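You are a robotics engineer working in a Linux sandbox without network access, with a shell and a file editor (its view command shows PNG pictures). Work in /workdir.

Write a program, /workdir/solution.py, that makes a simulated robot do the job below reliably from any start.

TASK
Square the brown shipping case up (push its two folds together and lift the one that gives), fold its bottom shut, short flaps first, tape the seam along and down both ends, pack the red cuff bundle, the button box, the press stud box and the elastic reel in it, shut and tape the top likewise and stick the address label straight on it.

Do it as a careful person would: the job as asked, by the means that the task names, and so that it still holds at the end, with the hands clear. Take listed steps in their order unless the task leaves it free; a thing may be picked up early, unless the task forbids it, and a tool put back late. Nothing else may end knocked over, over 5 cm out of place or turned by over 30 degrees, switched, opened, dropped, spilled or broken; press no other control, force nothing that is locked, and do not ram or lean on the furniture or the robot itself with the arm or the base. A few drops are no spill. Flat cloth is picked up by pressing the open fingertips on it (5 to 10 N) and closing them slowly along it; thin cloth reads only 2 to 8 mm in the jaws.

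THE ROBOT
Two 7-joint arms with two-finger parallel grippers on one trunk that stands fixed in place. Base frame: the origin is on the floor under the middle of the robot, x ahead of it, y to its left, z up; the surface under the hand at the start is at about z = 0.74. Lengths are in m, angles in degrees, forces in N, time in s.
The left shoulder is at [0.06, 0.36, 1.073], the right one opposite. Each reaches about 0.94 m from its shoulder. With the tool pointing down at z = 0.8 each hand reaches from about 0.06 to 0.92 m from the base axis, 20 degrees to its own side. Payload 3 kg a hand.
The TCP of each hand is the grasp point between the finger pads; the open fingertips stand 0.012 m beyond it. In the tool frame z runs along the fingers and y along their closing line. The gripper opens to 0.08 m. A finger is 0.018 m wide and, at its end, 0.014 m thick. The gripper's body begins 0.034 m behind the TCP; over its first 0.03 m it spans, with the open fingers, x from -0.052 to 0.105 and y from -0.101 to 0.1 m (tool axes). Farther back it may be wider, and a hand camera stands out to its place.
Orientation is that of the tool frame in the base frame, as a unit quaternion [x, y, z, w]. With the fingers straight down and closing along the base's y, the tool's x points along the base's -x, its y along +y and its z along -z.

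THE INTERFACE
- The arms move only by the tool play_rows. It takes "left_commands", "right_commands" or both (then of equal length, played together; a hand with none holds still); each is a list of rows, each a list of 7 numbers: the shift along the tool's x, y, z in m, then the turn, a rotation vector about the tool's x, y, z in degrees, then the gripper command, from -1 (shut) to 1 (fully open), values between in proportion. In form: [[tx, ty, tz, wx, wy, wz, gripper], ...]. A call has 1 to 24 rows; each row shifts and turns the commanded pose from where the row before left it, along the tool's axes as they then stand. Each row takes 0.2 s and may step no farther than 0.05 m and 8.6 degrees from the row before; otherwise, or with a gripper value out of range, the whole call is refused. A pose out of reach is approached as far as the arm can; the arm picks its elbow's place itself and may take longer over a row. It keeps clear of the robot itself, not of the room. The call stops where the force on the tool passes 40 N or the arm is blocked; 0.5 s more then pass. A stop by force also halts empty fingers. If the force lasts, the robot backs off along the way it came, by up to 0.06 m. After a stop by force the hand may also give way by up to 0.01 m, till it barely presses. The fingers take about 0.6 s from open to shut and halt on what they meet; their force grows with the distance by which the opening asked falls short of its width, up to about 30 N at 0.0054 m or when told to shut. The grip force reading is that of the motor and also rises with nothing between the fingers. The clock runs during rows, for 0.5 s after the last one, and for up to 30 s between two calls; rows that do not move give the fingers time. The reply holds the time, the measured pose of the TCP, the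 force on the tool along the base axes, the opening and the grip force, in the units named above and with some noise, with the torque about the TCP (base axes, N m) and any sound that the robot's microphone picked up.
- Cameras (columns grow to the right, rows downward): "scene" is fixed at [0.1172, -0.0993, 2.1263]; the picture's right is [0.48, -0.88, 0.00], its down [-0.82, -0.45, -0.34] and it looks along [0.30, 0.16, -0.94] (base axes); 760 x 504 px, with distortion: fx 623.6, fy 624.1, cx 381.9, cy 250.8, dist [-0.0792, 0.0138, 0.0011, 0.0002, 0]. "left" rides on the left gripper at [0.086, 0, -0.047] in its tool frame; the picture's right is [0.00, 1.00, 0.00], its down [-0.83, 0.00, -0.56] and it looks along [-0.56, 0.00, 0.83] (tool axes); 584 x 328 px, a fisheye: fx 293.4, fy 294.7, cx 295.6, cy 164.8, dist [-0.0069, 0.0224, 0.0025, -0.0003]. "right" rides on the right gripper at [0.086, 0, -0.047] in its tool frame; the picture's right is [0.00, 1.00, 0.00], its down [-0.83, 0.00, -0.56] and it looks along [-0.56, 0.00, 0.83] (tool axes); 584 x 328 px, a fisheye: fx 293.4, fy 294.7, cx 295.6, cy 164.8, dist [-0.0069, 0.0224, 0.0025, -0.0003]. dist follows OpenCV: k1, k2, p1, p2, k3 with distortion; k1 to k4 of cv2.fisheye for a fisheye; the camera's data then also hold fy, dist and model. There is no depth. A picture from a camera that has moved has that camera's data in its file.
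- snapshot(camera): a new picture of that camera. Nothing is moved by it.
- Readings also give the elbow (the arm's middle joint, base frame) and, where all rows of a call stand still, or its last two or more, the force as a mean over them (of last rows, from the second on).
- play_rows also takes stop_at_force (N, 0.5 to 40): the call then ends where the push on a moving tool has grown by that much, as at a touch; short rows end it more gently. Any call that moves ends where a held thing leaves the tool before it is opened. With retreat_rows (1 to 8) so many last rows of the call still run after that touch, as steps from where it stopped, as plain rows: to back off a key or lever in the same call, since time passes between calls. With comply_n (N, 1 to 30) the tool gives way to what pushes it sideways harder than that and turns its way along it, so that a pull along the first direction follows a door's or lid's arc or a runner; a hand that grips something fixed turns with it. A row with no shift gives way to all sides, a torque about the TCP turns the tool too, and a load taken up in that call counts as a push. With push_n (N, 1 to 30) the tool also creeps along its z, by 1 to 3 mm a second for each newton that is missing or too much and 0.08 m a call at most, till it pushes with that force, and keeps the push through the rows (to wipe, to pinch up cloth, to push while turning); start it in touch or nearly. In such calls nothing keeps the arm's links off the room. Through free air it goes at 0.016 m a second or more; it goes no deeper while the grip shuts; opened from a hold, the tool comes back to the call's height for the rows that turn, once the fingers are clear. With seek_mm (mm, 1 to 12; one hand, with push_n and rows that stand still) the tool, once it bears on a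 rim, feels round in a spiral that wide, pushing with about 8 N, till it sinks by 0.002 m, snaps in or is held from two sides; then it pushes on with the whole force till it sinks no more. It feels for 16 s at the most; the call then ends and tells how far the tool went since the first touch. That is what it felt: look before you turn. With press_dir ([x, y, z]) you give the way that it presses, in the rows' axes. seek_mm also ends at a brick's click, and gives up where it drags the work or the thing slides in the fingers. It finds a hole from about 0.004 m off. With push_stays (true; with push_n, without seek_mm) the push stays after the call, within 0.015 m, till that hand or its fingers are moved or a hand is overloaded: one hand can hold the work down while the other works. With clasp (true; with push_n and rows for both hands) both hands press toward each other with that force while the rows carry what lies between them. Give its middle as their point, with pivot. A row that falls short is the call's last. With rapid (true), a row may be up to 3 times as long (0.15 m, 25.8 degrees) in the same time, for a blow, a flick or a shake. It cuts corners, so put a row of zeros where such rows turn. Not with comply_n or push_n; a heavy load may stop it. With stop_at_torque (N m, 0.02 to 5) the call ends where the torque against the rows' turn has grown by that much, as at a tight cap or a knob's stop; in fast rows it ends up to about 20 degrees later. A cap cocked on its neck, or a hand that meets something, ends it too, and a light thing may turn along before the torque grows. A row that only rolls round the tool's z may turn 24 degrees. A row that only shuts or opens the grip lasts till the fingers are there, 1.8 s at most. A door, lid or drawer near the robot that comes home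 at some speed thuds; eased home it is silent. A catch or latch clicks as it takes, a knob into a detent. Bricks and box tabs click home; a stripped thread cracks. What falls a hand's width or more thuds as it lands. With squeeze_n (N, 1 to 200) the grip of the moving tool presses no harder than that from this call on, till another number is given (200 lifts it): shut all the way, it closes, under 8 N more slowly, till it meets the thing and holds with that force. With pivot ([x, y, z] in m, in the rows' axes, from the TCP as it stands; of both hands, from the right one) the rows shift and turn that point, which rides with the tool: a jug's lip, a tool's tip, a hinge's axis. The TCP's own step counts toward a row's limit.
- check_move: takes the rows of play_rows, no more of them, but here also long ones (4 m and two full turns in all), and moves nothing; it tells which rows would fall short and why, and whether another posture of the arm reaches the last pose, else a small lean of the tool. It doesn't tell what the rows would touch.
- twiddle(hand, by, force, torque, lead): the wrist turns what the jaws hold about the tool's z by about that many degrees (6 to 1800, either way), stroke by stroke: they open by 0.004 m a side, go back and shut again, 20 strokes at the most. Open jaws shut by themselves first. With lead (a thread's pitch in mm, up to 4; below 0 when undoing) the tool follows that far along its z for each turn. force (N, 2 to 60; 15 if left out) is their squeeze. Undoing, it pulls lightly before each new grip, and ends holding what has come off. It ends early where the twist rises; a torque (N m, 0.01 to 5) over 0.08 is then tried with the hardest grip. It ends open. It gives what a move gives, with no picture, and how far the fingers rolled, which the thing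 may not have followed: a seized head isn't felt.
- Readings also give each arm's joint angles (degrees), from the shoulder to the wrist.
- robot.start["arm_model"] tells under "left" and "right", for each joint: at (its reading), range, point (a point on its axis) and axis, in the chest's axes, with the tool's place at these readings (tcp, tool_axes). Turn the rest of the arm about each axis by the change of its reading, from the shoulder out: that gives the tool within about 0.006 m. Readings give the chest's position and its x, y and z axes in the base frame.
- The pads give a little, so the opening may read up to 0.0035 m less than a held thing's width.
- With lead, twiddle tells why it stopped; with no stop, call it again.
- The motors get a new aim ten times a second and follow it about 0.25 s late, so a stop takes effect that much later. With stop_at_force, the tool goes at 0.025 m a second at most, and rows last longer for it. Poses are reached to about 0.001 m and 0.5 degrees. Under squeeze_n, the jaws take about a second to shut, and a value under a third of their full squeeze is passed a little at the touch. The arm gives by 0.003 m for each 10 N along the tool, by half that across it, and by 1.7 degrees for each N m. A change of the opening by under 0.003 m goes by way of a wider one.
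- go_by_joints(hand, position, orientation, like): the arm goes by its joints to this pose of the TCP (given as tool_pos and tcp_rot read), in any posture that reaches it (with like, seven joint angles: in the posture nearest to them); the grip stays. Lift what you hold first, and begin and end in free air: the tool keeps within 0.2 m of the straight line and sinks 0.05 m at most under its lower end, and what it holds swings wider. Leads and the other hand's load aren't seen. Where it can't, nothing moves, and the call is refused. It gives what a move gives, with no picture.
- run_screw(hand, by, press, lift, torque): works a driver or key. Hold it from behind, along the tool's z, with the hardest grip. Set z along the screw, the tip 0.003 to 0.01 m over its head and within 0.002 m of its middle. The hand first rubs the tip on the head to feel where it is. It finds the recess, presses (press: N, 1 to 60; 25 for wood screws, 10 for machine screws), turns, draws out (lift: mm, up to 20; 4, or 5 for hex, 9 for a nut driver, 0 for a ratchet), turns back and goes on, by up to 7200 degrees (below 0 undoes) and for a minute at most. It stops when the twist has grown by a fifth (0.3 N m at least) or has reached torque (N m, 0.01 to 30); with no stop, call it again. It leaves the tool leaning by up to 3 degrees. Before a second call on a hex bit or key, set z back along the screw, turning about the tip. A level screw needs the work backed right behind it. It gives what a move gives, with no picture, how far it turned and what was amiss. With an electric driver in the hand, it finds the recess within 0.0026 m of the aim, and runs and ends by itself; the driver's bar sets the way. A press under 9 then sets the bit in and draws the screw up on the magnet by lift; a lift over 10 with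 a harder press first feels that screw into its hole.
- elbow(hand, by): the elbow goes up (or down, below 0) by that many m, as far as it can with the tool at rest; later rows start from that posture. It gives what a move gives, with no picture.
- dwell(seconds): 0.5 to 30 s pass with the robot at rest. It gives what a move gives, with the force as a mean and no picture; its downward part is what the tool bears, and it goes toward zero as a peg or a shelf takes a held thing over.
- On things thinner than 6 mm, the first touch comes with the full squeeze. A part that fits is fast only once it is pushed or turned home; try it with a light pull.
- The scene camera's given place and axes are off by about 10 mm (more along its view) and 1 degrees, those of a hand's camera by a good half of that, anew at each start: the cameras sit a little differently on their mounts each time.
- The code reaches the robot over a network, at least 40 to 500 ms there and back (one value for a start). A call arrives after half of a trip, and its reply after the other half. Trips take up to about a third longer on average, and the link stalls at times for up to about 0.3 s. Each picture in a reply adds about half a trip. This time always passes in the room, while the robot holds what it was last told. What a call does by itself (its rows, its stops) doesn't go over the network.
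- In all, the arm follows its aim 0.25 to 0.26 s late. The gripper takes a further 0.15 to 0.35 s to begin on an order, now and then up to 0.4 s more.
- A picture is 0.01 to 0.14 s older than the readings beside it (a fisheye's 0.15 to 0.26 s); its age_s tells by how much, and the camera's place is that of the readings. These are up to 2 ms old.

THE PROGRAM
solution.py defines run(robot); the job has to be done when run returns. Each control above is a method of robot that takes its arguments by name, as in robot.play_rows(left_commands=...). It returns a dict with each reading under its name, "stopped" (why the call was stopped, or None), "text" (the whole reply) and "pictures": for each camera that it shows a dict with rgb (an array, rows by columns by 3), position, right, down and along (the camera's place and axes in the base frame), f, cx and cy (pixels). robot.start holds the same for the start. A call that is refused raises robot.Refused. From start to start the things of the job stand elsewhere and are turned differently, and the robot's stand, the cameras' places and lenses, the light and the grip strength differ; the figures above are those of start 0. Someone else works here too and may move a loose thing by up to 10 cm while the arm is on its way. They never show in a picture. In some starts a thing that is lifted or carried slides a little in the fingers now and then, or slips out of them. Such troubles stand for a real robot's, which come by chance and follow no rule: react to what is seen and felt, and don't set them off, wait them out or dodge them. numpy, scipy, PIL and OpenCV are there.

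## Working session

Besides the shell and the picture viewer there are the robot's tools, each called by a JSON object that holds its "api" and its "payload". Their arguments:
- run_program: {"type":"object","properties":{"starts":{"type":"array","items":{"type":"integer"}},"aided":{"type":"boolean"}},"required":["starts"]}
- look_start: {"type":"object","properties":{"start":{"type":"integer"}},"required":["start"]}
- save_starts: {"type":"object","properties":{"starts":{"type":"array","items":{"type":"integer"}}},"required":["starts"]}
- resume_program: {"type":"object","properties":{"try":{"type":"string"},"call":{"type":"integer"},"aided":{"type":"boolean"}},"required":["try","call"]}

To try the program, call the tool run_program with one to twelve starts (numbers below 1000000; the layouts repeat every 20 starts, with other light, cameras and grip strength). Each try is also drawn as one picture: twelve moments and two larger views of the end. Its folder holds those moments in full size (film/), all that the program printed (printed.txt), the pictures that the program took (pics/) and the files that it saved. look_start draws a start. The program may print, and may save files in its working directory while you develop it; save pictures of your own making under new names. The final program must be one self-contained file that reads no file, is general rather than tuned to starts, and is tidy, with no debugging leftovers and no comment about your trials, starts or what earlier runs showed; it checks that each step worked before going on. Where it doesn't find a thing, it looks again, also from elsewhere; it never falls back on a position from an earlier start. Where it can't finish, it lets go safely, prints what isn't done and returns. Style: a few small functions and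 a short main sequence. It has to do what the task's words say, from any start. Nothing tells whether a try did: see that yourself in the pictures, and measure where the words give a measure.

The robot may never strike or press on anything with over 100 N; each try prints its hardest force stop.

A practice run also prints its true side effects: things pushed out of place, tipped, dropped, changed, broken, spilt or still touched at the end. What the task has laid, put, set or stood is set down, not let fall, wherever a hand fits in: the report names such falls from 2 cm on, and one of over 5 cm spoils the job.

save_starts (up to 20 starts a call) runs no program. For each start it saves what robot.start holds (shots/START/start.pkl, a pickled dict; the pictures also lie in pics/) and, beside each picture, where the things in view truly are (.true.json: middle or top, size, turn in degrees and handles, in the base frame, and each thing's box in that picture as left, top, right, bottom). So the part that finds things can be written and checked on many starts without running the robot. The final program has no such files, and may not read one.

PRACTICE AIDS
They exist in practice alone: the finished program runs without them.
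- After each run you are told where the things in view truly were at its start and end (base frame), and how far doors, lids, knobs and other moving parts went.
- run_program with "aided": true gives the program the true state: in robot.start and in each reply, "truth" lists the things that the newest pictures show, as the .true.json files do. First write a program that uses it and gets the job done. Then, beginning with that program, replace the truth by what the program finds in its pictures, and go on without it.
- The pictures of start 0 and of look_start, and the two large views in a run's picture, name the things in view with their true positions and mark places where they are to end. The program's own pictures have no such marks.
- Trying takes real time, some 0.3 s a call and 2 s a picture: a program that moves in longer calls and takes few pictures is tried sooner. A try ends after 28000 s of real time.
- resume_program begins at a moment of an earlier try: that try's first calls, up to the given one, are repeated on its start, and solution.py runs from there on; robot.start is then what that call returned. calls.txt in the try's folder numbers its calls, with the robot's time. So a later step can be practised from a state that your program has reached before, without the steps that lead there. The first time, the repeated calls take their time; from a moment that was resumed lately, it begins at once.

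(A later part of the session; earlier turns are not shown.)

```bash
cd /workdir && cat src/z_dev.py; cat mock; cat src/f_bench.py
```

```text
# ---------------------------------------------------------------- development only
import builtins, pickle, sys, time, traceback, base64
np.set_printoptions(precision=4, suppress=True, linewidth=170)
TRUTH = {}
def log(*a):
    for name in ('log.txt', 'trace.txt'):
        with open(name, 'a') as f: builtins.print(*a, file=f)
class Spy:
    def __init__(s, robot, n=0):
        s.r, s.start, s.Refused, s.n = robot, robot.start, robot.Refused, n; s.keep(robot.start)
    def keep(s, rep):
        s.last = rep if 't' in rep else s.last
        for t in rep.get('truth') or []: TRUTH[t['name']] = t
        return rep
    def __getattr__(s, name):
        def call(**kw):
            s.n += 1
            try: rep = s.keep(getattr(s.r, name)(**kw))
            except s.Refused as e:
                log('  REFUSED', s.n, name, e, kw.get('hand'), np.round(kw.get('position', 0), 2), np.round(kw.get('like', 0)), s.last.get(kw.get('hand', 'left') + '_joint angles')); raise
            f = sys._getframe(1); where = []
            while f and f.f_code.co_name != 'run':
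                if f.f_code.co_name not in ('move', 'go', 'by', 'look', '<listcomp>', '<dictcomp>', 'spy_find', 'spy_confirm', 'attempt'): where.append(f'{f.f_code.co_name}:{f.f_lineno}')
                f = f.f_back
            if name != 'snapshot':
                with open('joints.pkl', 'ab') as o: pickle.dump((s.n, name, kw, {k: v for k, v in rep.items() if k not in ('pictures', 'truth')}), o)
            extra = [l[:150] for l in rep['text'].split('\n') if (':' not in l[:22] and 'allow a turn' not in l) or l.startswith('heard')]
            with open('trace.txt', 'a') as o:
                if name == 'snapshot':
                    builtins.print(s.n, 'snap', kw['camera'], where[:1], state(rep.get('truth')), file=o)
                else:
                    hs = [h for h in HANDS if h + '_commands' in kw or kw.get('hand') == h or name == 'dwell']
                    builtins.print(s.n, f"{rep['t']:.0f}s", '<'.join(where[:2]), *[f"{h[0]} {np.round(rep[h + '_tool_pos'], 3)} F{np.array(rep[h + '_force'])} T{np.linalg.norm(rep[h + '_ft_torque']):.2f} g{rep[h + '_finger_gap']} m{np.min([np.array(rep[h + '_joint angles']) - np.degrees(LIMITS[:, 0]), np.degrees(LIMITS[:, 1]) - rep[h + '_joint angles']]):.0f}" for h in hs], *extra, file=o)
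            if PEEK and name != 'snapshot':
                T = {}
                for c in PEEK: s.n += 1; T.update({t['name']: t for t in s.r.snapshot(camera=c).get('truth') or []})
                with open('trace.txt', 'a') as o: builtins.print('      peek', state(T.values()), [t['centre'] for n, t in T.items() if n.endswith('back wall')], file=o)
            return rep
        return call
def state(truth):
    s = ''
    for t in truth or []:
        n = t['name']
        if n == 'brown shipping case' or n == 'address label' and t['tilt'] + abs(t['centre'][2] - .815) > .002: s += f" {n[-5:]} {t['centre']} {t['yaw']} {t['tilt']};"
        elif 'now' in t and (abs(t['now']) > 1.5 and 'wall' not in n or 'wall' in n and 'w=' not in s): s += ' ' + ''.join(w[0] if w not in ('back', 'bottom') else w[:2] for w in n.split()[3:]) + f"={t['now']:g}"
    return s
SEEN = []
def spy_look(self, *hands, look=Arms.look):
    TRUTH.clear(); views = look(self, *hands); SEEN[:] = views; return views
Arms.look = spy_look
def true_case():
    W = {n.split()[3]: t for n, t in TRUTH.items() if n.endswith('wall')}; c = TRUTH.get('brown shipping case')
    if c: W['front'] = c
    for a, b in (('front', 'back'), ('left', 'right')):
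        if a in W and b in W: return (np.array(W[a]['centre']) + W[b]['centre']) / 2, c['yaw'] if c else None
    return None, None
def spy_find(self, pair=None, ways=None, find=Bench.find_case):
    before = (self.case, self.top, self.skew, dict(self.flaps))
    try: find(self, pair, ways)
    finally:
        P, yaw = true_case(); err = '' if P is None else f"err {put(inv(self.case), P)[:2] * -1000} " + ('' if yaw is None else f'{(yaw_of(self.case) - yaw + 90) % 180 - 90:.1f}')
        log('  case', planar(self.case), f'skew {self.skew:.0f} flaps {self.flaps[SHORT]:.0f} {self.flaps[LONG]:.0f} moved {apart(before[0], self.case)[0] * 1000:.0f}', err, '|', state(TRUTH.values()).split(';')[-1])
        with open('cases.pkl', 'ab') as f: pickle.dump((before, [(v.hand, v.gap, v.pose, cv2.imencode('.png', v.rgb)[1], v.focal, v.centre, v.lens) for v in SEEN], self.arms.tables, dict(TRUTH)), f)
Bench.find_case = spy_find
def spy_refit(views, thing, frame, refit=refit):
    new, tint = refit(views, thing, frame)
    if len(views) < 3: log(f'  refit {thing.name} tint {tint:.2f}', planar(inv(frame) @ new))
    return new, tint
refit = spy_refit
def spy_best(options, obstacles, best=best):
    t = time.process_time(); w, s = best(options, obstacles); log(f'  best of {len(options)}:', planar(w) if isinstance(w, np.ndarray) else w, f'{s:.0f} cpu {time.process_time() - t:.0f}'); return w, s
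best = spy_best
def dump(bench, k, n):
    a = bench.arms; S = dict(k=k, n=n, place={t.name: T for t, T in bench.place.items()}, sought=[t.name for t in bench.sought],
        bench={key: v for key, v in vars(bench).items() if key not in ('arms', 'place', 'sought')}, arms={key: v for key, v in vars(a).items() if key not in ('robot', 'now')})
    with open('states.pkl', 'ab') as f: pickle.dump(S, f)
def restore(bench, S):
    N = {t.name: t for t in bench.sought}; bench.place = {N[n]: T for n, T in S['place'].items()}; bench.sought = [N[n] for n in S['sought']]
    vars(bench).update(S['bench']); vars(bench.arms).update(S['arms'])
def inspect(bench):
    a = bench.arms; a.park('left')
    for side in (0, 180):
        T = bench.case @ turn(UP, side) @ shift(.135, 0, bench.top + .17) @ leaning(0)
        try: a.swing({'right': [T]}); a.go('right', T); log('  end view', a.robot.n + 2); a.look('right')
        except Trouble as e: log('  no end view', e)
    a.rise('right')
def spy_roll(self, *places, roll=Taping.roll, **kw):
    h = roll(self, *places, **kw); log('    roll', np.round(places[-1], 3), kw.get('twist', ''), h, 'call', self.arms.robot.n); return h
Taping.roll = spy_roll
def spy_measure(self, views, measure=Bench.measure):
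    return measure(self, views)
def spy_edges(*a, f=fit_edges):
    x, w = f(*a); log('    edges', np.round(x[3:]), f'{w:.2f}'); return x, w
fit_edges = spy_edges
RESUME, LAST, PEEK = None, 99, []
def run(robot):
    S = pickle.loads(base64.b64decode(RESUME)) if RESUME else dict(k=0, n=0)
    robot = Spy(robot, S['n']); bench = Bench(Arms(robot))
    if RESUME: restore(bench, S)
    for k, (name, step, *args) in list(enumerate(steps()))[S['k']:LAST]:
        dump(bench, k, robot.n); log(f"#{k} {name} (call {robot.n}, t {robot.last['t']:.0f})")
        try:
            try: step(bench, *args)
            except Trouble as e:
                if step is not tape or 'tape did' not in str(e): raise
                log('TAPE TROUBLE', e); bench.flaps = {SHORT: 90, LONG: 90}
            if step is tape: inspect(bench)
        except (Trouble, robot.Refused) as e: log('TROUBLE', e, 'call', robot.n, [f'{f.name}:{f.lineno}' for f in traceback.extract_tb(e.__traceback__)][1:]); break
        except Exception as e: log(traceback.format_exc()); break
    dump(bench, k + 1, robot.n); log('end', robot.n, robot.last['t'], 'grip', robot.last['left_grip_force'], robot.last['right_grip_force'])
    robot.snapshot(camera='scene')
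#!/bin/bash
# ./mock [layout list]  (python expression)
cd /workdir; L=${1:-range(20)}
(python t_mock.py "list($L)[0::2]" > /tmp/a.txt 2>&1 &  python t_mock.py "list($L)[1::2]" > /tmp/b.txt 2>&1; wait); sort -n /tmp/a.txt /tmp/b.txt


# ---------------------------------------------------------------- knowing where things are, and moving the case

class Bench:
    """What is known of the things on the table."""

    def __init__(self, arms):
        self.arms, self.place, self.edge, self.gun_home = arms, {}, None, None
        self.sought = [FLAT, GUN, LABEL, TRAY, LEAFLET, *ITEMS]
        self.case, self.top, self.skew, self.flaps = None, INVERTED, 0, {SHORT: 0, LONG: 0}

    def obstacles(self):
        solids = [put(self.place[thing], solid) for thing, solid in BULK if thing in self.place]
        return [ConvexHull(solid).equations for solid in BODY + solids]

    def missing(self):
        return [thing for thing in self.sought if thing not in self.place]

    def forget(self, *things):
        self.place = {thing: frame for thing, frame in self.place.items() if thing not in things}

    def done_with(self, thing):
        self.forget(thing)
        self.sought.remove(thing)

    def survey(self):
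        """Finds all whose place is not known; looks again from other places for what is missed."""
        arms, views = self.arms, []
        for numbers in ((0, 1, 2), (3, 4, 5)):
            if not self.missing():
                return
            arms.swing({hand: [overview(hand, k) for k in numbers] for hand in HANDS})
            for k in numbers:
                arms.move({hand: [overview(hand, k)] for hand in HANDS})
                views += arms.look(*HANDS)
            if not arms.mounts:
                arms.tables = {hand: table_colour([v for v in views if v.hand == hand]) for hand in HANDS}
                arms.mounts = calibrate(views, arms.tables)
                views = [v.correct(arms.mounts[v.hand], arms.tables[v.hand]) for v in views]
                self.edge = front_edge(views)
            for thing in self.missing():
                self.find(views, thing)
        check(not self.missing(), 'I cannot find the ' + ', '.join(thing.name for thing in self.missing()))

    def find(self, views, thing):
        """Items are sought in the tray and on the way from there to the case, away from what looks alike."""
        def allowed(grid):
            if thing not in ITEMS:
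                return grid[..., 0] > self.edge
            middles = [self.place[TRAY]] + [self.case] * (self.top == UPRIGHT)
            others = {GUN: .17, LABEL: .1, **{item: .04 for item in ITEMS if thing is REEL}}
            return (np.any([near(middle, .26)(grid) for middle in middles], 0)
                    & ~np.any([near(self.place[other], others[other])(grid) for other in others if other in self.place], 0))
        hands = ['right'] if thing in (GUN, LABEL) else HANDS if thing in (FLAT, LEAFLET) else ['left']
        if thing not in ITEMS or TRAY in self.place:
            frame = locate([v for v in views if v.hand in hands], thing, allowed)
            if frame is not None:
                self.place[thing] = frame

    def confirm(self, thing, *hands):
        """Looks again from close by, since things get moved."""
        frame, tint = refit(self.arms.look(*hands), thing, self.place[thing])
        if tint < thing.least or apart(frame, self.place[thing])[0] > .015:
            self.forget(thing, *[TRAY, *ITEMS] * (thing in ITEMS))
            raise Trouble(f'the {thing.name} is not where I saw it')
        self.place[thing] = frame
        return frame

    def outline(self, frame=np.eye(4), skew=None):
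        return case_solids(frame, self.top, skew or self.skew, self.flaps[SHORT], self.flaps[LONG])

    def find_case(self, pair=None, ways=None):
        """Brings the hands over two opposite sides of the standing case, ready for ways(frame), and measures it."""
        for higher in (0, .05, 0, .1, 0):
            before, height = self.case, self.top + higher
            over = viewing(shift(before[:3, 3]), LONG, height) if pair is None else viewing(before, pair, height)
            self.arms.swing(joined(over, ways(before)) if ways else over)
            if self.measure(self.arms.look(*HANDS)) and apart(before, self.case)[0] < .03:
                return
        raise Trouble('I cannot make out the case')

    def measure(self, views):
        """The case's place, roughly by its colour, then finely by its edges, with its skew and its flaps' angles."""
        x, tint = fit(views, card, lambda x: self.outline(spot(*x[:3]), x[3]), vec(*planar(self.case), self.skew),
                      (.01, .01, 4, 12 * (abs(self.skew - 90) > 15)), .08)
        taped = self.flaps[LONG] == 90
        x, sharp = fit_edges(views, lambda x: case_solids(spot(*x[:3]), self.top, x[3], x[4:6], x[6:]),
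                             vec(*x, *np.repeat([self.flaps[SHORT], self.flaps[LONG]], 2)), (.004, .004, 2, 3, *[.1 if taped else 6] * 4))
        self.case, good = spot(*x[:3]), tint > .3 and sharp > .33
        if good:
            self.skew = x[3]
        if good and not taped:
            self.flaps = {SHORT: x[4:6].mean(), LONG: x[6:].mean()}
        return good

    def spot_for(self, moves, yaws, load):
        """The best spot for the case for moves(frame), if need be where it is now."""
        def option(frame):
            distance, angle = apart(frame, self.case)
            angle = min(angle, 180 - angle)
            if put(frame, brick((-.11, .11), (-.075, .075), (0,)))[:, 0].min() > self.edge + .005:
                return frame, 4 * (distance + angle > 1e-3) + 10 * distance + angle / 45, moves(frame), put(frame, load)
        middle = (self.place[TRAY][1, 3] + self.place[GUN][1, 3]) / 2
        frames = [spot(self.edge + x, middle + y, yaw) for x in np.arange(.1, .35, .04) for y in np.arange(-.18, .19, .04) for yaw in yaws]
        return best_spot(frames + [self.case, self.case @ turn(UP, 180)], option, (.04, .04, 15), self.obstacles())

    def settle(self, moves, yaws, load):
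        """Carries the case to a spot that suits moves(frame): by a flap if they stand, else between the hands."""
        def handling(frame):
            return joined(viewing(frame, LONG, self.top), paired(frame, LONG, [clasping(self.top - .027, .03)]))
        goal = self.spot_for(lambda frame: [*moves(frame), handling(frame)], yaws, skeleton(load))
        if apart(goal, self.case)[0] + abs(sind(yaw_of(goal) - yaw_of(self.case))) > 1e-4:
            (self.carry_by_flap if abs(self.flaps[LONG]) < 12 and abs(self.flaps[SHORT]) < 30 else self.carry_by_walls)(goal)
        self.case = goal

    def carry_by_walls(self, goal):
        arms, height = self.arms, self.top - .027

        def ways(frame, off, up=0):
            return paired(frame, LONG, [clasping(height + up, off)])
        self.find_case(LONG, lambda frame: joined(ways(frame, 0), ways(goal, 0)))
        self.clasp(ways(self.case, .03, .09), ways(self.case, .018), ways(self.case, -.005))
        start, end = (sides(frame, LONG)['left'] for frame in (self.case, goal))
        frames = [start, *blend(start, end, count(start, end, .02, 5))]
        arms.move({hand: [lifted(f, .005) @ turn(UP, side) @ clasping(height, -.005) for f in frames]
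                   for hand, side in zip(HANDS, (0, 180))}, step=.021, swivel=5.1)
        self.case = goal
        arms.move(joined(ways(goal, -.005, -.001), ways(goal, .02)), step=.005)
        arms.move(ways(goal, .04, .15))

    def clasp(self, above, beside, pressed):
        arms = self.arms
        arms.grip = dict.fromkeys(HANDS, 1.)
        arms.move(above)
        arms.move(beside, step=.02, still=3)
        free = arms.force('left') - arms.force('right')
        arms.move(pressed, step=.005, still=3)
        squeeze = (arms.force('left') - arms.force('right') - free) @ sides(self.case, LONG)['left'][:3, 0] / 2
        check(squeeze > 4, 'the hands did not meet the case')

    def carry_by_flap(self, goal):
        def way(hand, side, camera, flip):
            grip = turn(UP, side) @ pinching(self.top, self.skew, 0) @ turn(UP, camera)
            start, end = self.case @ grip, goal @ turn(UP, flip) @ grip
            return {hand: [raised(hand, start), start, lifted(start, .008), lifted(end, .008), end]}
        choices = [(hand, *angles) for hand in HANDS for angles in itertools.product((0, 180), repeat=3)]
        turns = [apart(self.case, goal @ turn(UP, choice[3]))[1] for choice in choices]
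        choice = best([(c, a / 30, [way(*c)], NOTHING) for c, a in zip(choices, turns)], self.obstacles())[0]
        check(choice, 'I cannot reach a flap')
        hand, (_, start, *rest) = choice[0], way(*choice)[choice[0]]
        self.arms.park(*[other for other in HANDS if other != hand])
        self.pinch(hand, start, rest)
        hold = inv(start) @ self.case
        try:
            self.arms.go(hand, *rest, step=.015, swivel=4)
        finally:
            self.case = spot(*planar(self.arms.aim[hand] @ hold))
        self.unpinch(hand)

    def pinch(self, hand, pose, later):
        arms = self.arms
        arms.open(hand, .05)
        arms.swing({hand: [pose, *later]})
        arms.go(hand, lifted(pose, .06))
        arms.go(hand, pose, step=.012)
        check(.0015 < arms.jaws(hand, 0) < .008, 'the fingers missed the flap')

    def unpinch(self, hand):
        held = self.arms.gap(hand)
        self.arms.jaws(hand, .03)
        self.arms.by(hand, .08 * UP)
        check(held > .0015, 'the case slipped from the fingers')

    def let_go(self):
        """Sets down what a hand still holds, and draws both hands back and up."""
        arms = self.arms
        for hand in HANDS:
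            if arms.grip[hand] == -1 and arms.gap(hand) > .0015:
                arms.by(hand, (TABLE + .015 - arms.aim[hand][2, 3]) * UP, step=.005, stop_at_force=4)
                arms.jaws(hand, arms.gap(hand) + .015)
        low = [hand for hand in HANDS if arms.aim[hand][2, 3] < TABLE + self.top + .1]
        if low:
            arms.move({hand: [arms.aim[hand] @ shift(0, 0, -.05)] for hand in low}, step=.012)
        arms.rise(*HANDS)
```

```bash
cd /workdir && cat src/a_geo.py src/c_arms.py
```

```text
"""Squares up, tapes, packs and labels the shipping case with two arms."""
import contextlib
import itertools

import cv2
import numpy as np
from scipy.optimize import least_squares
from scipy.spatial import ConvexHull
from scipy.spatial.transform import Rotation

HANDS = ('left', 'right')
X, Y, UP = np.eye(3)
TABLE = .74


class Trouble(Exception):
    """A step did not work."""


def check(good, what):
    if not good:
        raise Trouble(what)


# ---------------------------------------------------------------- geometry (a pose is a 4 x 4 matrix)

def vec(*v):
    return np.array(v, float)


def sind(a):
    return np.sin(np.radians(a))


def cosd(a):
    return np.cos(np.radians(a))


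def shift(*v):
    T = np.eye(4)
    T[:3, 3] = np.ravel(v)
    return T


def turn(axis, degrees):
    T = np.eye(4)
    T[:3, :3] = Rotation.from_rotvec(axis * np.radians(degrees)).as_matrix()
    return T


def spot(x, y, yaw):
    """The frame of a thing that stands on the table."""
    return shift(x, y, TABLE) @ turn(UP, yaw)


def yaw_of(T):
    return np.degrees(np.arctan2(T[1, 0], T[0, 0]))


def planar(T):
    return vec(T[0, 3], T[1, 3], yaw_of(T))


def put(T, points):
    return np.asarray(points) @ T[:3, :3].T + T[:3, 3]


def inv(T):
    return np.linalg.inv(T)


def apart(a, b):
    """Distance and angle between two poses."""
    return np.linalg.norm(a[:3, 3] - b[:3, 3]), np.degrees(Rotation.from_matrix(a[:3, :3].T @ b[:3, :3]).magnitude())


def blend(a, b, n):
    """n even steps from pose a to pose b."""
    axis = Rotation.from_matrix(a[:3, :3].T @ b[:3, :3]).as_rotvec(degrees=True)
    return [shift((b[:3, 3] - a[:3, 3]) * k / n) @ a @ turn(axis, k / n) for k in range(1, n + 1)]


def count(a, b, step, swivel):
    distance, angle = apart(a, b)
    return max(1, int(np.ceil(max(distance / step, angle / swivel) - 1e-6)))


def lifted(T, height):
    return shift(0, 0, height) @ T


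# ---------------------------------------------------------------- the arms

SHOULDER = {'left': vec(.06, .36, 1.073), 'right': vec(.06, -.36, 1.073)}
LIMITS = np.radians([[-164, 164], [-99, 99], [-164, 164], [6, 174], [-164, 164], [-33, 179], [-209, 119]])
UPPER, FORE = vec(.0825, 0, .316), vec(-.0825, 0, .384)
HIGH = TABLE + .37


def leaning(lean):
    """Fingers down and closing along y, the camera toward +x, the wrist leaning that way."""
    return turn(Y, lean) @ turn(X, 180)


def postures(hand, T):
    """All joint postures that give a pose, sampled over the last joint."""
    def about(axis, q):
        return Rotation.from_euler(axis, q[:, None])
    sign, q7 = (1 if hand == 'right' else -1), np.linspace(*LIMITS[6], 90)
    link = Rotation.from_matrix(T[:3, :3]) * about('z', -sign * q7)
    wrist = T[:3, 3] + link.apply(vec(.088, 0, -.207)) - SHOULDER[hand]
    bend = ((wrist ** 2).sum(1) - UPPER @ UPPER - FORE @ FORE) / (2 * np.linalg.norm(UPPER) * np.linalg.norm(FORE))
    q4 = np.arccos(np.clip(bend, -1, 1)) + np.arctan2(.0825, .316) + np.arctan2(.0825, .384)
    m, k = -about('y', -q4).apply(UPPER) - FORE, link.inv().apply(-wrist)
    side, found = m[:, 0] ** 2 - k[:, 1] ** 2, []
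    for x in (np.sqrt(abs(side)), -np.sqrt(abs(side))):
        q6 = (np.arctan2(x, m[:, 2]) - np.arctan2(k[:, 0], k[:, 2]) + 1.8) % (2 * np.pi) - 1.8
        q5 = (np.arctan2(m[:, 1], m[:, 0]) - np.arctan2(k[:, 1], x) + np.pi) % (2 * np.pi) - np.pi
        M = (link * (about('y', q4) * about('z', q5) * about('y', q6)).inv()).as_matrix()
        f = np.where(M[:, 0, 2] < 0, -1, 1)
        q1, q3 = np.arctan2(f * M[:, 1, 2], f * M[:, 0, 2]), np.arctan2(f * M[:, 2, 1], -f * M[:, 2, 0])
        q2 = f * np.arccos(np.clip(M[:, 2, 2], -1, 1))
        found.append(np.c_[sign * q1, q2, sign * q3, q4, sign * q5, q6, q7][(side > 0) & (abs(bend) < 1)])
    return np.vstack(found)


def ease(hand, way):
    """How far (degrees) the arm can stay from its joint limits along a way, and the posture to begin it in."""
    way = way[:1] + [T for a, b in zip(way, way[1:]) for T in blend(a, b, count(a, b, .06, 15))]
    value, later, reached = None, None, True
    for T in way[::-1]:
        Q = postures(hand, T)
        if not len(Q):
            reached = False
            continue
        awkward = 7 * abs(np.sin(Q[:, 1]) * np.sin(Q[:, 2])) + abs(Q[:, 2]) + .5 * abs(Q[:, 0])
        worth = np.minimum(np.degrees(np.minimum(Q - LIMITS[:, 0], LIMITS[:, 1] - Q).min(1)), 30) - awkward
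        if later is not None:
            jump = abs(Q[:, None] - later[None])[..., [1, 3, 4, 5, 6]].max(2)
            worth = np.minimum(worth, np.where(jump < .6, value - .2 * jump, -99).max(1)) - .01 * awkward
        value, later = worth, Q
    if later is None:
        return -99, None
    return value.max() if reached else -99, np.degrees(later[value.argmax()])


class Arms:
    """Moves the hands through poses in the base frame, and keeps what they feel and hear."""

    def __init__(self, robot):
        self.robot, self.now, self.heard = robot, robot.start, []
        self.aim = {hand: self.pose(hand) for hand in HANDS}
        self.grip = {hand: 1. for hand in HANDS}
        self.mounts = self.tables = None

    def pose(self, hand):
        T = shift(self.now[hand + '_tool_pos'])
        T[:3, :3] = Rotation.from_quat(self.now[hand + '_tcp_rot']).as_matrix()
        return T

    def force(self, hand):
        return np.array(self.now[hand + '_force'])

    def gap(self, hand):
        return self.now[hand + '_finger_gap']

    def note(self, reply):
        self.now = reply
        self.heard += [word for line in reply['text'].split('\n') if line.startswith('heard:') for word in line[7:].split(', ')]
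        return reply['stopped']

    def trust(self, *hands):
        """Counts further moves from where the hands truly are."""
        for hand in hands:
            self.aim[hand] = shift(self.pose(hand)[:3, 3] - self.aim[hand][:3, 3]) @ self.aim[hand]

    def move(self, ways, step=.045, swivel=8, still=0, **options):
        """Plays one list of poses for each hand; true if it ended early at the touch asked for."""
        rows = {hand: [] for hand in ways}
        for poses in zip(*ways.values()):
            n = max(count(self.aim[hand], T, step, swivel) for hand, T in zip(ways, poses))
            for hand, T in zip(ways, poses):
                for after in blend(self.aim[hand], T, n):
                    change = inv(self.aim[hand]) @ after
                    twist = Rotation.from_matrix(change[:3, :3]).as_rotvec(degrees=True)
                    rows[hand].append([*change[:3, 3].tolist(), *twist.tolist(), self.grip[hand]])
                    self.aim[hand] = after
        rows = {hand + '_commands': r + [[0.] * 6 + [self.grip[hand]]] * still for hand, r in rows.items()}
        for first in range(0, max(map(len, rows.values())), 24):
            stopped = self.note(self.robot.play_rows(**{key: r[first:first + 24] for key, r in rows.items()}, **options))
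            if stopped and 'stop_at_force' in options and 'now the measured' not in stopped:
                self.trust(*ways)
                return True
            if stopped or 'reach' in self.now['text']:
                self.aim = {hand: self.pose(hand) for hand in HANDS}
                raise Trouble(stopped or 'a pose was out of reach')
        return False

    def go(self, hand, *poses, **options):
        return self.move({hand: poses}, **options)

    def open(self, hand, width):
        self.grip[hand] = float(np.clip(width / .04 - 1, -1, 1))

    def jaws(self, hand, width, **options):
        self.open(hand, width)
        self.go(hand, self.aim[hand], still=6, **options)
        return self.gap(hand)

    def wait(self, seconds):
        self.note(self.robot.dwell(seconds=seconds))

    def by(self, hand, change, **options):
        return self.go(hand, shift(change) @ self.aim[hand], **options)

    def press(self, hand, pose, direction, force, most):
        """Goes from free air to the pose and feels its way on till it presses with the force; gives how far and how hard."""
        self.wait(.6)
        free, went = self.force(hand), 0
        self.go(hand, pose, step=.006, still=3)
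        while True:
            felt = (free - self.force(hand)) @ direction
            if felt > .85 * force or went >= most:
                return went, felt
            step = np.clip((force - felt) * .0004, .001, .003)
            self.by(hand, direction * step, still=3)
            went += step

    def rise(self, *hands):
        low = [hand for hand in hands if self.aim[hand][2, 3] < HIGH - .01]
        if low:
            self.move({hand: [raised(hand, self.aim[hand])] for hand in low})

    def by_joints(self, hand, way):
        """Goes to the start of a way in the posture that suits all of it; false if the robot finds no path."""
        like = ease(hand, way)[1]
        check(like is not None, 'a pose is out of reach')
        try:
            stopped = self.note(self.robot.go_by_joints(
                hand=hand, position=way[0][:3, 3].tolist(), like=like.tolist(),
                orientation=Rotation.from_matrix(way[0][:3, :3]).as_quat().tolist()))
        except self.robot.Refused:
            return False
        self.aim[hand] = self.pose(hand) if stopped else way[0]
        check(not stopped, stopped)
        return True

    def swing(self, ways):
        """Brings each hand high over the start of its way, in the posture that suits the whole way."""
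        self.rise(*ways)
        ways = {hand: [raised(hand, way[0]), *way] for hand, way in ways.items()}
        order = sorted(ways, key=lambda hand: -elbow_room({h: [ways[h][0] if h == hand else self.aim[h]] for h in HANDS}))
        stuck = [hand for hand in order if not self.by_joints(hand, ways[hand])]
        stuck = [hand for hand in stuck if len(stuck) == len(ways) or not self.by_joints(hand, ways[hand])]
        for hand in stuck:
            self.by_joints(hand, [parked(hand)])
        for hand in stuck:
            if not self.by_joints(hand, ways[hand]):
                self.go(hand, ways[hand][0])

    def park(self, *hands):
        self.swing({hand: [parked(hand)] for hand in hands})

    def look(self, *hands):
        self.move({hand: [self.aim[hand]] for hand in hands}, still=1)
        views = [View(self.robot.snapshot(camera=hand)['pictures'][hand], hand, self.gap(hand)) for hand in hands]
        return [v.correct(self.mounts[v.hand], self.tables[v.hand]) for v in views] if self.mounts else views


def raised(hand, T):
    """A pose high over T, drawn toward the shoulder where the arm would be too short."""
    T = lifted(T, max(0, HIGH - T[2, 3]))
    arm = (put(T, (0, 0, -.207)) - SHOULDER[hand]) * (1, 1, 0)
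    return shift(arm * min(0, .68 / np.linalg.norm(arm) - 1)) @ T


def overview(hand, number):
    """One of six poses from which the hand's camera sees much of the table."""
    x, y, azimuth, tilt = ((.38, .22, 180, 20), (.55, .4, 90, 25), (.74, .22, 10, 15),
                           (.62, .3, 45, 5), (.48, .5, 120, 10), (.46, .2, 165, 30))[number]
    side = 1 if hand == 'left' else -1
    return spot(x, y * side, azimuth * side) @ shift(0, 0, .52) @ leaning(tilt - 34) @ shift(-.086, 0, .047)


def parked(hand):
    return spot(.5, .42 if hand == 'left' else -.42, 180) @ shift(0, 0, .4) @ leaning(0)
```

```bash
cd /workdir && cat src/d_ways.py src/e_plan.py
```

```text
# ---------------------------------------------------------------- the case, and the hands' ways round it
# The case's frame lies on the table under its middle, with x along the seam. A side's frame is turned so
# that x points out of that wall. A flap's angle is 0 when it stands up and 90 when it is shut.

SHORT, LONG = 0, 90
HALF = {SHORT: .1135, LONG: .0785}
FLAP, SKIN = .0755, .00175
INVERTED, UPRIGHT = .1783, .1046
OVERBENT = 136


def flap(top, pair, angle):
    return shift(HALF[pair] - SKIN, 0, top - SKIN * (1 if pair == LONG else 3)) @ turn(Y, -angle)


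def case_solids(frame, top, skew, short, long):
    """The walls and the four upper flaps; a pair of flaps has one angle or two."""
    slanted = frame @ vec([1, cosd(skew), 0, 0], [0, sind(skew), 0, 0], [0, 0, 1, 0], [0, 0, 0, 1])
    walls = brick((-HALF[SHORT], HALF[SHORT]), (-HALF[LONG], HALF[LONG]), (0, top - .003))
    flaps = [put(turn(UP, pair + side) @ flap(top, pair, angle), brick((-SKIN, SKIN), (-width, width), (0, FLAP)))
             for pair, angles, width in ((SHORT, short, .072), (LONG, long, .109))
             for side, angle in zip((0, 180), np.broadcast_to(angles, 2))]
    return [put(slanted, solid) for solid in [walls, *flaps]]


def sides(frame, pair):
    """The two opposite sides, by the hand that takes each."""
    one, other = frame @ turn(UP, pair), frame @ turn(UP, pair + 180)
    return dict(zip(HANDS, (one, other) if one[:3, 0] @ vec(-.13, 1, 0) > 0 else (other, one)))


def paired(frame, pair, poses):
    return {hand: [side @ T for T in poses] for hand, side in sides(frame, pair).items()}


def touching(face, lean):
    """The hand whose fingertips rest on the origin of a face with the normal x."""
    T, normal = leaning(lean), face[:3, 0]
    return shift(face[:3, 3] - .012 * T[:3, 2] + .009 * abs(normal @ T[:3, 0]) * normal) @ T


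def on_top(x, height, lean):
    return touching(shift(x, 0, height) @ turn(Y, -90), lean)


def spreading(top, pair, angle, off=0):
    face = flap(top, pair, angle) @ shift(-SKIN - off, 0, .058) @ turn(UP, 180)
    return touching(face, np.interp(angle, [-140, -90], [25, 18]))


def folding(top, pair, angle):
    """Upright fingers bring a flap up by its edge, then lean and press it down nearer to its crease."""
    if angle <= 0:
        edge = put(flap(top, pair, angle), (SKIN, 0, FLAP))
        return shift(edge) @ leaning(np.interp(angle, [-80, -35], [22, 0])) @ shift(.009, 0, np.interp(angle, [-80, 0], [0, .004]))
    last, radius, lean = (140, .032, 25) if pair == SHORT else (90, .043, 33)
    face = flap(top, pair, angle) @ shift(SKIN, 0, np.interp(angle, [0, last], [.0595, radius]))
    return touching(face, np.interp(angle, [0, 60], [0, lean]))


def viewing(frame, pair, top):
    over = shift(.135, 0, top + .215) @ leaning(10)
    return {hand: [raised(hand, side @ over)] for hand, side in sides(frame, pair).items()}


def spread_way(top, pair, first, last):
    """One hand's way in four parts: in behind the flap, down onto it, bending it out, and back."""
    inside = spreading(top, pair, first, .016)
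    return ([lifted(inside, .045)], [inside], [spreading(top, pair, a) for a in np.linspace(first, last, 9)],
            [*[spreading(top, pair, a) for a in np.linspace(last, -42, 4)], lifted(spreading(top, pair, -42), .04)])


def fold_way(top, pair, first, last, rest):
    """One hand's way in five parts: down outside the flap, bringing it up, tipping it in, folding it, and back."""
    outside = shift(.012, 0, 0) @ folding(top, pair, first)
    return ([lifted(outside, .06), outside], [folding(top, pair, a) for a in [*np.linspace(first, 0, 6), 8, 16]],
            [folding(top, pair, a) for a in (26, 37)], [folding(top, pair, a) for a in np.linspace(46, last, 7)],
            [*[folding(top, pair, a) for a in np.linspace(last, rest - 15, 5)], shift(.02, 0, .05) @ folding(top, pair, rest - 15)])


def sparse(parts):
    return [part[k] for part in parts for k in sorted({0, len(part) - 1})]


def at_folds(flat, angle, squeeze, up=0, slack=0):
    """The hands at the two folds of the flat case, the right one raised so that the walls open by the angle."""
    right = shift(.1215 + .15 * cosd(angle) - squeeze + slack, 0, .0118 + .15 * sind(angle) + up)
    return {'left': [flat @ shift(squeeze - .1215, 0, .0145 + up) @ turn(UP, 180) @ leaning(0)], 'right': [flat @ right @ leaning(0)]}


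def lying(flat, skew):
    """The frame of the partly opened case while it lies on its wall."""
    return flat @ shift(.075 * cosd(skew), .126, .0035 + .075 * sind(skew)) @ turn(X, 90)


def pinching(top, skew, along, bend=0):
    """The hand that holds the standing long flap on the case's +y side."""
    crease = shift(.075 * cosd(skew) + along, .075 * sind(skew) + SKIN, top - SKIN)
    return crease @ turn(X, -bend) @ shift(0, 0, .055) @ leaning(0)


def entering(flat, skew):
    """The right hand's way in to the upper bottom flap of the lying case; its lower finger goes under the edge."""
    case = lying(flat, skew)
    grip = case @ pinching(INVERTED, skew, -.04, 45)
    edge = put(case, (.075 * cosd(skew) - .04, .075 * sind(skew) + SKIN, INVERTED - SKIN + FLAP))
    entry = shift(edge - grip[:3, 3]) @ grip @ shift(0, -.02, .012)
    return [lifted(entry @ shift(0, 0, -.05), .08), entry @ shift(0, 0, -.05), entry, grip]


def rolling(flat, skew, goal):
    """The pinching hand's way while the lying case is stood on end, bottom up, at the goal."""
    start, way = lying(flat, skew), []
    for share, frame in zip(np.linspace(0, 1, 10), [start, *blend(start, goal, 9)]):
        lowest = np.vstack(case_solids(frame, INVERTED, skew, 0, 0))[:, 2].min()
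        way.append(lifted(frame, (share > 0) * (TABLE + .016 - lowest)) @ pinching(INVERTED, skew, -.04, 45 - 45 * share))
    return way


def sheared(square, skew):
    """The case's frame while it is being squared: its back wall slides along so that the whole stays centred."""
    return square @ shift(0, .075 - .075 * sind(skew), 0)


def squaring(square, skew, off=0):
    """The left fingertip on the end wall."""
    corner = square @ shift(.075 * cosd(skew) - .11, .075, .16)
    tip = put(corner @ turn(UP, skew), (-np.interp(skew, [20, 60], [.137, .125]), .0215 + off, 0))
    return shift(tip - square[:3, 3]) @ square @ turn(UP, 185 + .8 * max(0, skew - 90)) @ leaning(60)


def squaring_way(square, skew):
    """The left hand comes down beside the case's fold, goes in behind the end wall and swings it round."""
    start = squaring(square, skew, .02)
    outside = shift(-.055 * square[:3, 0]) @ start
    return [lifted(outside, .12), outside, start, *[squaring(square, a) for a in np.linspace(skew, OVERBENT, 14)]]


def clasping(height, off, lean=20):
    return touching(shift(HALF[LONG] + off, 0, height), lean)


def flipping(frame, angles, height, off):
    """Both hands on the long walls while the case rolls end over end between them."""
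    return {hand: [side @ shift(0, 0, height) @ turn(X, angle * sign) @ clasping(0, off, 60 + 55 * angle / 180) for angle in angles]
            for (hand, side), sign in zip(sides(frame, LONG).items(), (1, -1))}


def joined(*ways):
    return {hand: [T for part in ways for T in part[hand]] for hand in ways[0]}


# Each item's width and height, and its place in the case along and across the seam.
ITEMS = {CUFFS: (.05, .036, .062, .012), BUTTONS: (.048, .036, -.062, .018), STUDS: (.044, .04, 0, .036), REEL: (.053, .044, 0, -.036)}


def picking(item):
    return shift(0, 0, ITEMS[item][1] + .001) @ leaning(-25)


def stowing(item):
    """The hand's body fits into the case only in its middle, so it leans to reach the ends."""
    width, height, along, across = ITEMS[item]
    roll = 25 * np.sign(along)
    z = .0073 + (height - .003) * cosd(roll) + width / 2 * abs(sind(roll))
    return shift(along, across, z) @ turn(Y, -roll) @ turn(UP, 90 * np.sign(across)) @ leaning(-25)


# The gun's frame lies in its roller; the tape runs along the case's +x.
ROLLER, TAIL = .012, .05
GUN_ROLLER = shift(.1445, -.0505, .029)
FIRST_LEAN, TOP_LEAN, LAST_LEAN, CUT_LEAN = 6, 7, 78, 42


def gun_grip(twist=0):
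    return shift(-.193, .0327, -.0137) @ turn(UP, 180 - twist) @ leaning(7)


def gun_on(top, slope, lean, along=0, off=0):
    """The roller on the case's face of that slope (0: first end, 90: top, 180: last end), or round an edge."""
    edge = shift(HALF[SHORT] * np.sign(slope - 90), 0, top) @ turn(Y, slope)
    return shift(put(edge, (-ROLLER - off, 0, along))) @ turn(Y, lean + 90) @ turn(X, -90)


def taping(top):
    """The outline of the gun's way: in from above, up one end, along the seam, down the other end and out."""
    return [gun_on(top, 0, FIRST_LEAN, .1, .03), gun_on(top, 0, FIRST_LEAN, -TAIL, .02), gun_on(top, 90, TOP_LEAN, -.11),
            gun_on(top, 90, TOP_LEAN, .11), gun_on(top, 180, LAST_LEAN), gun_on(top, 180, LAST_LEAN, TAIL),
            gun_on(top, 180, CUT_LEAN, TAIL, .02), gun_on(top, 180, 25, -.1, .02)]


def holding(top):
    """The left hand's two holds for taping: across the seam ahead of the gun, then on the rim beside it."""
    return on_top(.065, top, 25), turn(UP, -90) @ on_top(.06, top, 40)


# The label's frame has x along it, away from the end that is held.
def nipping(x, z, pitch):
    return shift(x, 0, z) @ turn(UP, 180) @ leaning(90 - pitch) @ turn(UP, -90)


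def laying():
    """The label's far end touches first; at last only the third of it that is held still slopes."""
    return [nipping(.057 - .114 * cosd(46), .114 * sind(46) + up, 35) for up in (.08, .005)] + [
        nipping(-.019 - .038 * cosd(48), .038 * sind(48), 48)]


# ---------------------------------------------------------------- choosing where to work

HAND_BALLS = vec([0, -.04, 0, .016], [0, .04, 0, .016], [-.035, 0, -.06, .024], [0, 0, -.13, .05], [0, 0, -.21, .075],
                 *[[0, y, -.062, .031] for y in (-.072, -.036, 0, .036, .072)],
                 *[[*corner, .008] for corner in brick((.082, .105), (-.011, .011), (-.075, -.052))])
BULK = [(TRAY, brick((-.1, .1), (-.135, .135), (-.1, .018))),
        (LABEL, brick((-.057, .087), (-.06, .06), (-.1, .077))),
        (GUN, brick((-.153, 0), (-.03, -.005), (-.1, .047))),
        (GUN, np.vstack([drum(.036, .0095, .056, (-.1, .054)), drum(.1415, -.0505, .014, (-.1, .054))])),
        (LEAFLET, np.vstack([brick((0, .25), (-.21, .21), (0,)), brick((.15, .16), (-.21, .21), (.265,))])),
        (REEL, drum(0, 0, .0265, (0, .048))), *[(item, item.solids[0]) for item in (CUFFS, BUTTONS, STUDS)]]
BODY = [brick((-.2, .14), (-.3, .3), (0, 1.3)), *[brick((0, .23), (.25 * side, .47 * side), (.85, 1.25)) for side in (1, -1)]]
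NOTHING = vec([0, 0, 9])


def balls(ways):
    poses = np.array([T for way in ways.values() for T in way])
    centres = np.einsum('nij,kj->nki', poses[:, :3, :3], HAND_BALLS[:, :3]) + poses[:, None, :3, 3]
    return centres.reshape(-1, 3), np.tile(HAND_BALLS[:, 3], len(poses))


def arm_line(hand, way):
    """Points along each pose's arm from the wrist back to the elbow, with the elbow up."""
    poses, shoulder = np.array(way), SHOULDER[hand]
    flange, top = (poses[:, :3, 3] - back * poses[:, :3, 2] for back in (.15, .22))
    ahead = (top - shoulder) * (1, 1, 0)
    wrist = top - .088 * ahead / np.linalg.norm(ahead, axis=1)[:, None]
    reach = np.linalg.norm(wrist - shoulder, axis=1)[:, None]
    along = (reach ** 2 - .047) / (2 * reach)
    elbow = shoulder + (wrist - shoulder) * along / reach + UP * np.sqrt(np.maximum(.107 - along ** 2, 0))
    return np.stack([flange, top, *[wrist + share * (elbow - wrist) for share in (0, .15, .3, .45, .6, .8)]], 1)


def elbow_room(ways):
    if len(ways) < 2:
        return 1
    left, right = (arm_line(hand, ways[hand]) for hand in HANDS)
    radii = vec(.055, .06, .07, .095, .095, .095, .09, .08)
    return (np.linalg.norm(left[:, :, None] - right[:, None], axis=3) - radii - radii[:, None]).min()


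def room(obstacles, centres, radii=0):
    return min((((centres @ planes[:, :3].T + planes[:, 3]).max(1) - radii).min() for planes in obstacles), default=1)


def skeleton(solids):
    """Points at the corners and along the edges of some bricks."""
    return np.vstack([*solids, edge_points(solids)[0][:, 3:-1:3].reshape(-1, 3)])


def merit(margin):
    """A margin (degrees, or 600 for each metre) is worth having up to a point, and a slim one counts heavily."""
    return min(margin, 16) - 3 * max(0, 6 - margin)


def best(options, obstacles):
    """Of options (choice, cost, list of ways, points of the load), the one that leaves the arms most freedom."""
    bounds = []
    for _, cost, moves, load in options:
        free = min(room(obstacles, load), *[min(room(obstacles, *balls(ways)), elbow_room(ways)) for ways in moves])
        bounds.append(merit(600 * free) - cost)
    winner, score = None, -99
    for k in np.argsort(bounds)[::-1][:250]:
        choice, cost, moves, _ = options[k]
        worth = bounds[k]
        for hand, way in [pair for ways in moves for pair in ways.items()]:
            if worth > score:
                worth = min(worth, merit(ease(hand, [raised(hand, way[0]), *way])[0]) - cost)
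        if worth > score:
            winner, score = choice, worth
    return winner, score


def best_spot(frames, option, steps, obstacles):
    """The frame with the best option(frame); where room is short, it is then sought by half and quarter steps."""
    frame, score = best([o for o in map(option, frames) if o], obstacles)
    for share in (.5, .25, .25):
        if frame is not None and score < 6:
            nudges = {tuple(share * np.multiply(steps, signs)) for signs in itertools.product((-1, 0, 1), repeat=3)}
            frame, score = best([o for o in (option(spot(*planar(frame) + nudge)) for nudge in nudges) if o], obstacles)
    check(score > -40, 'there is no room for the case')
    return frame
```

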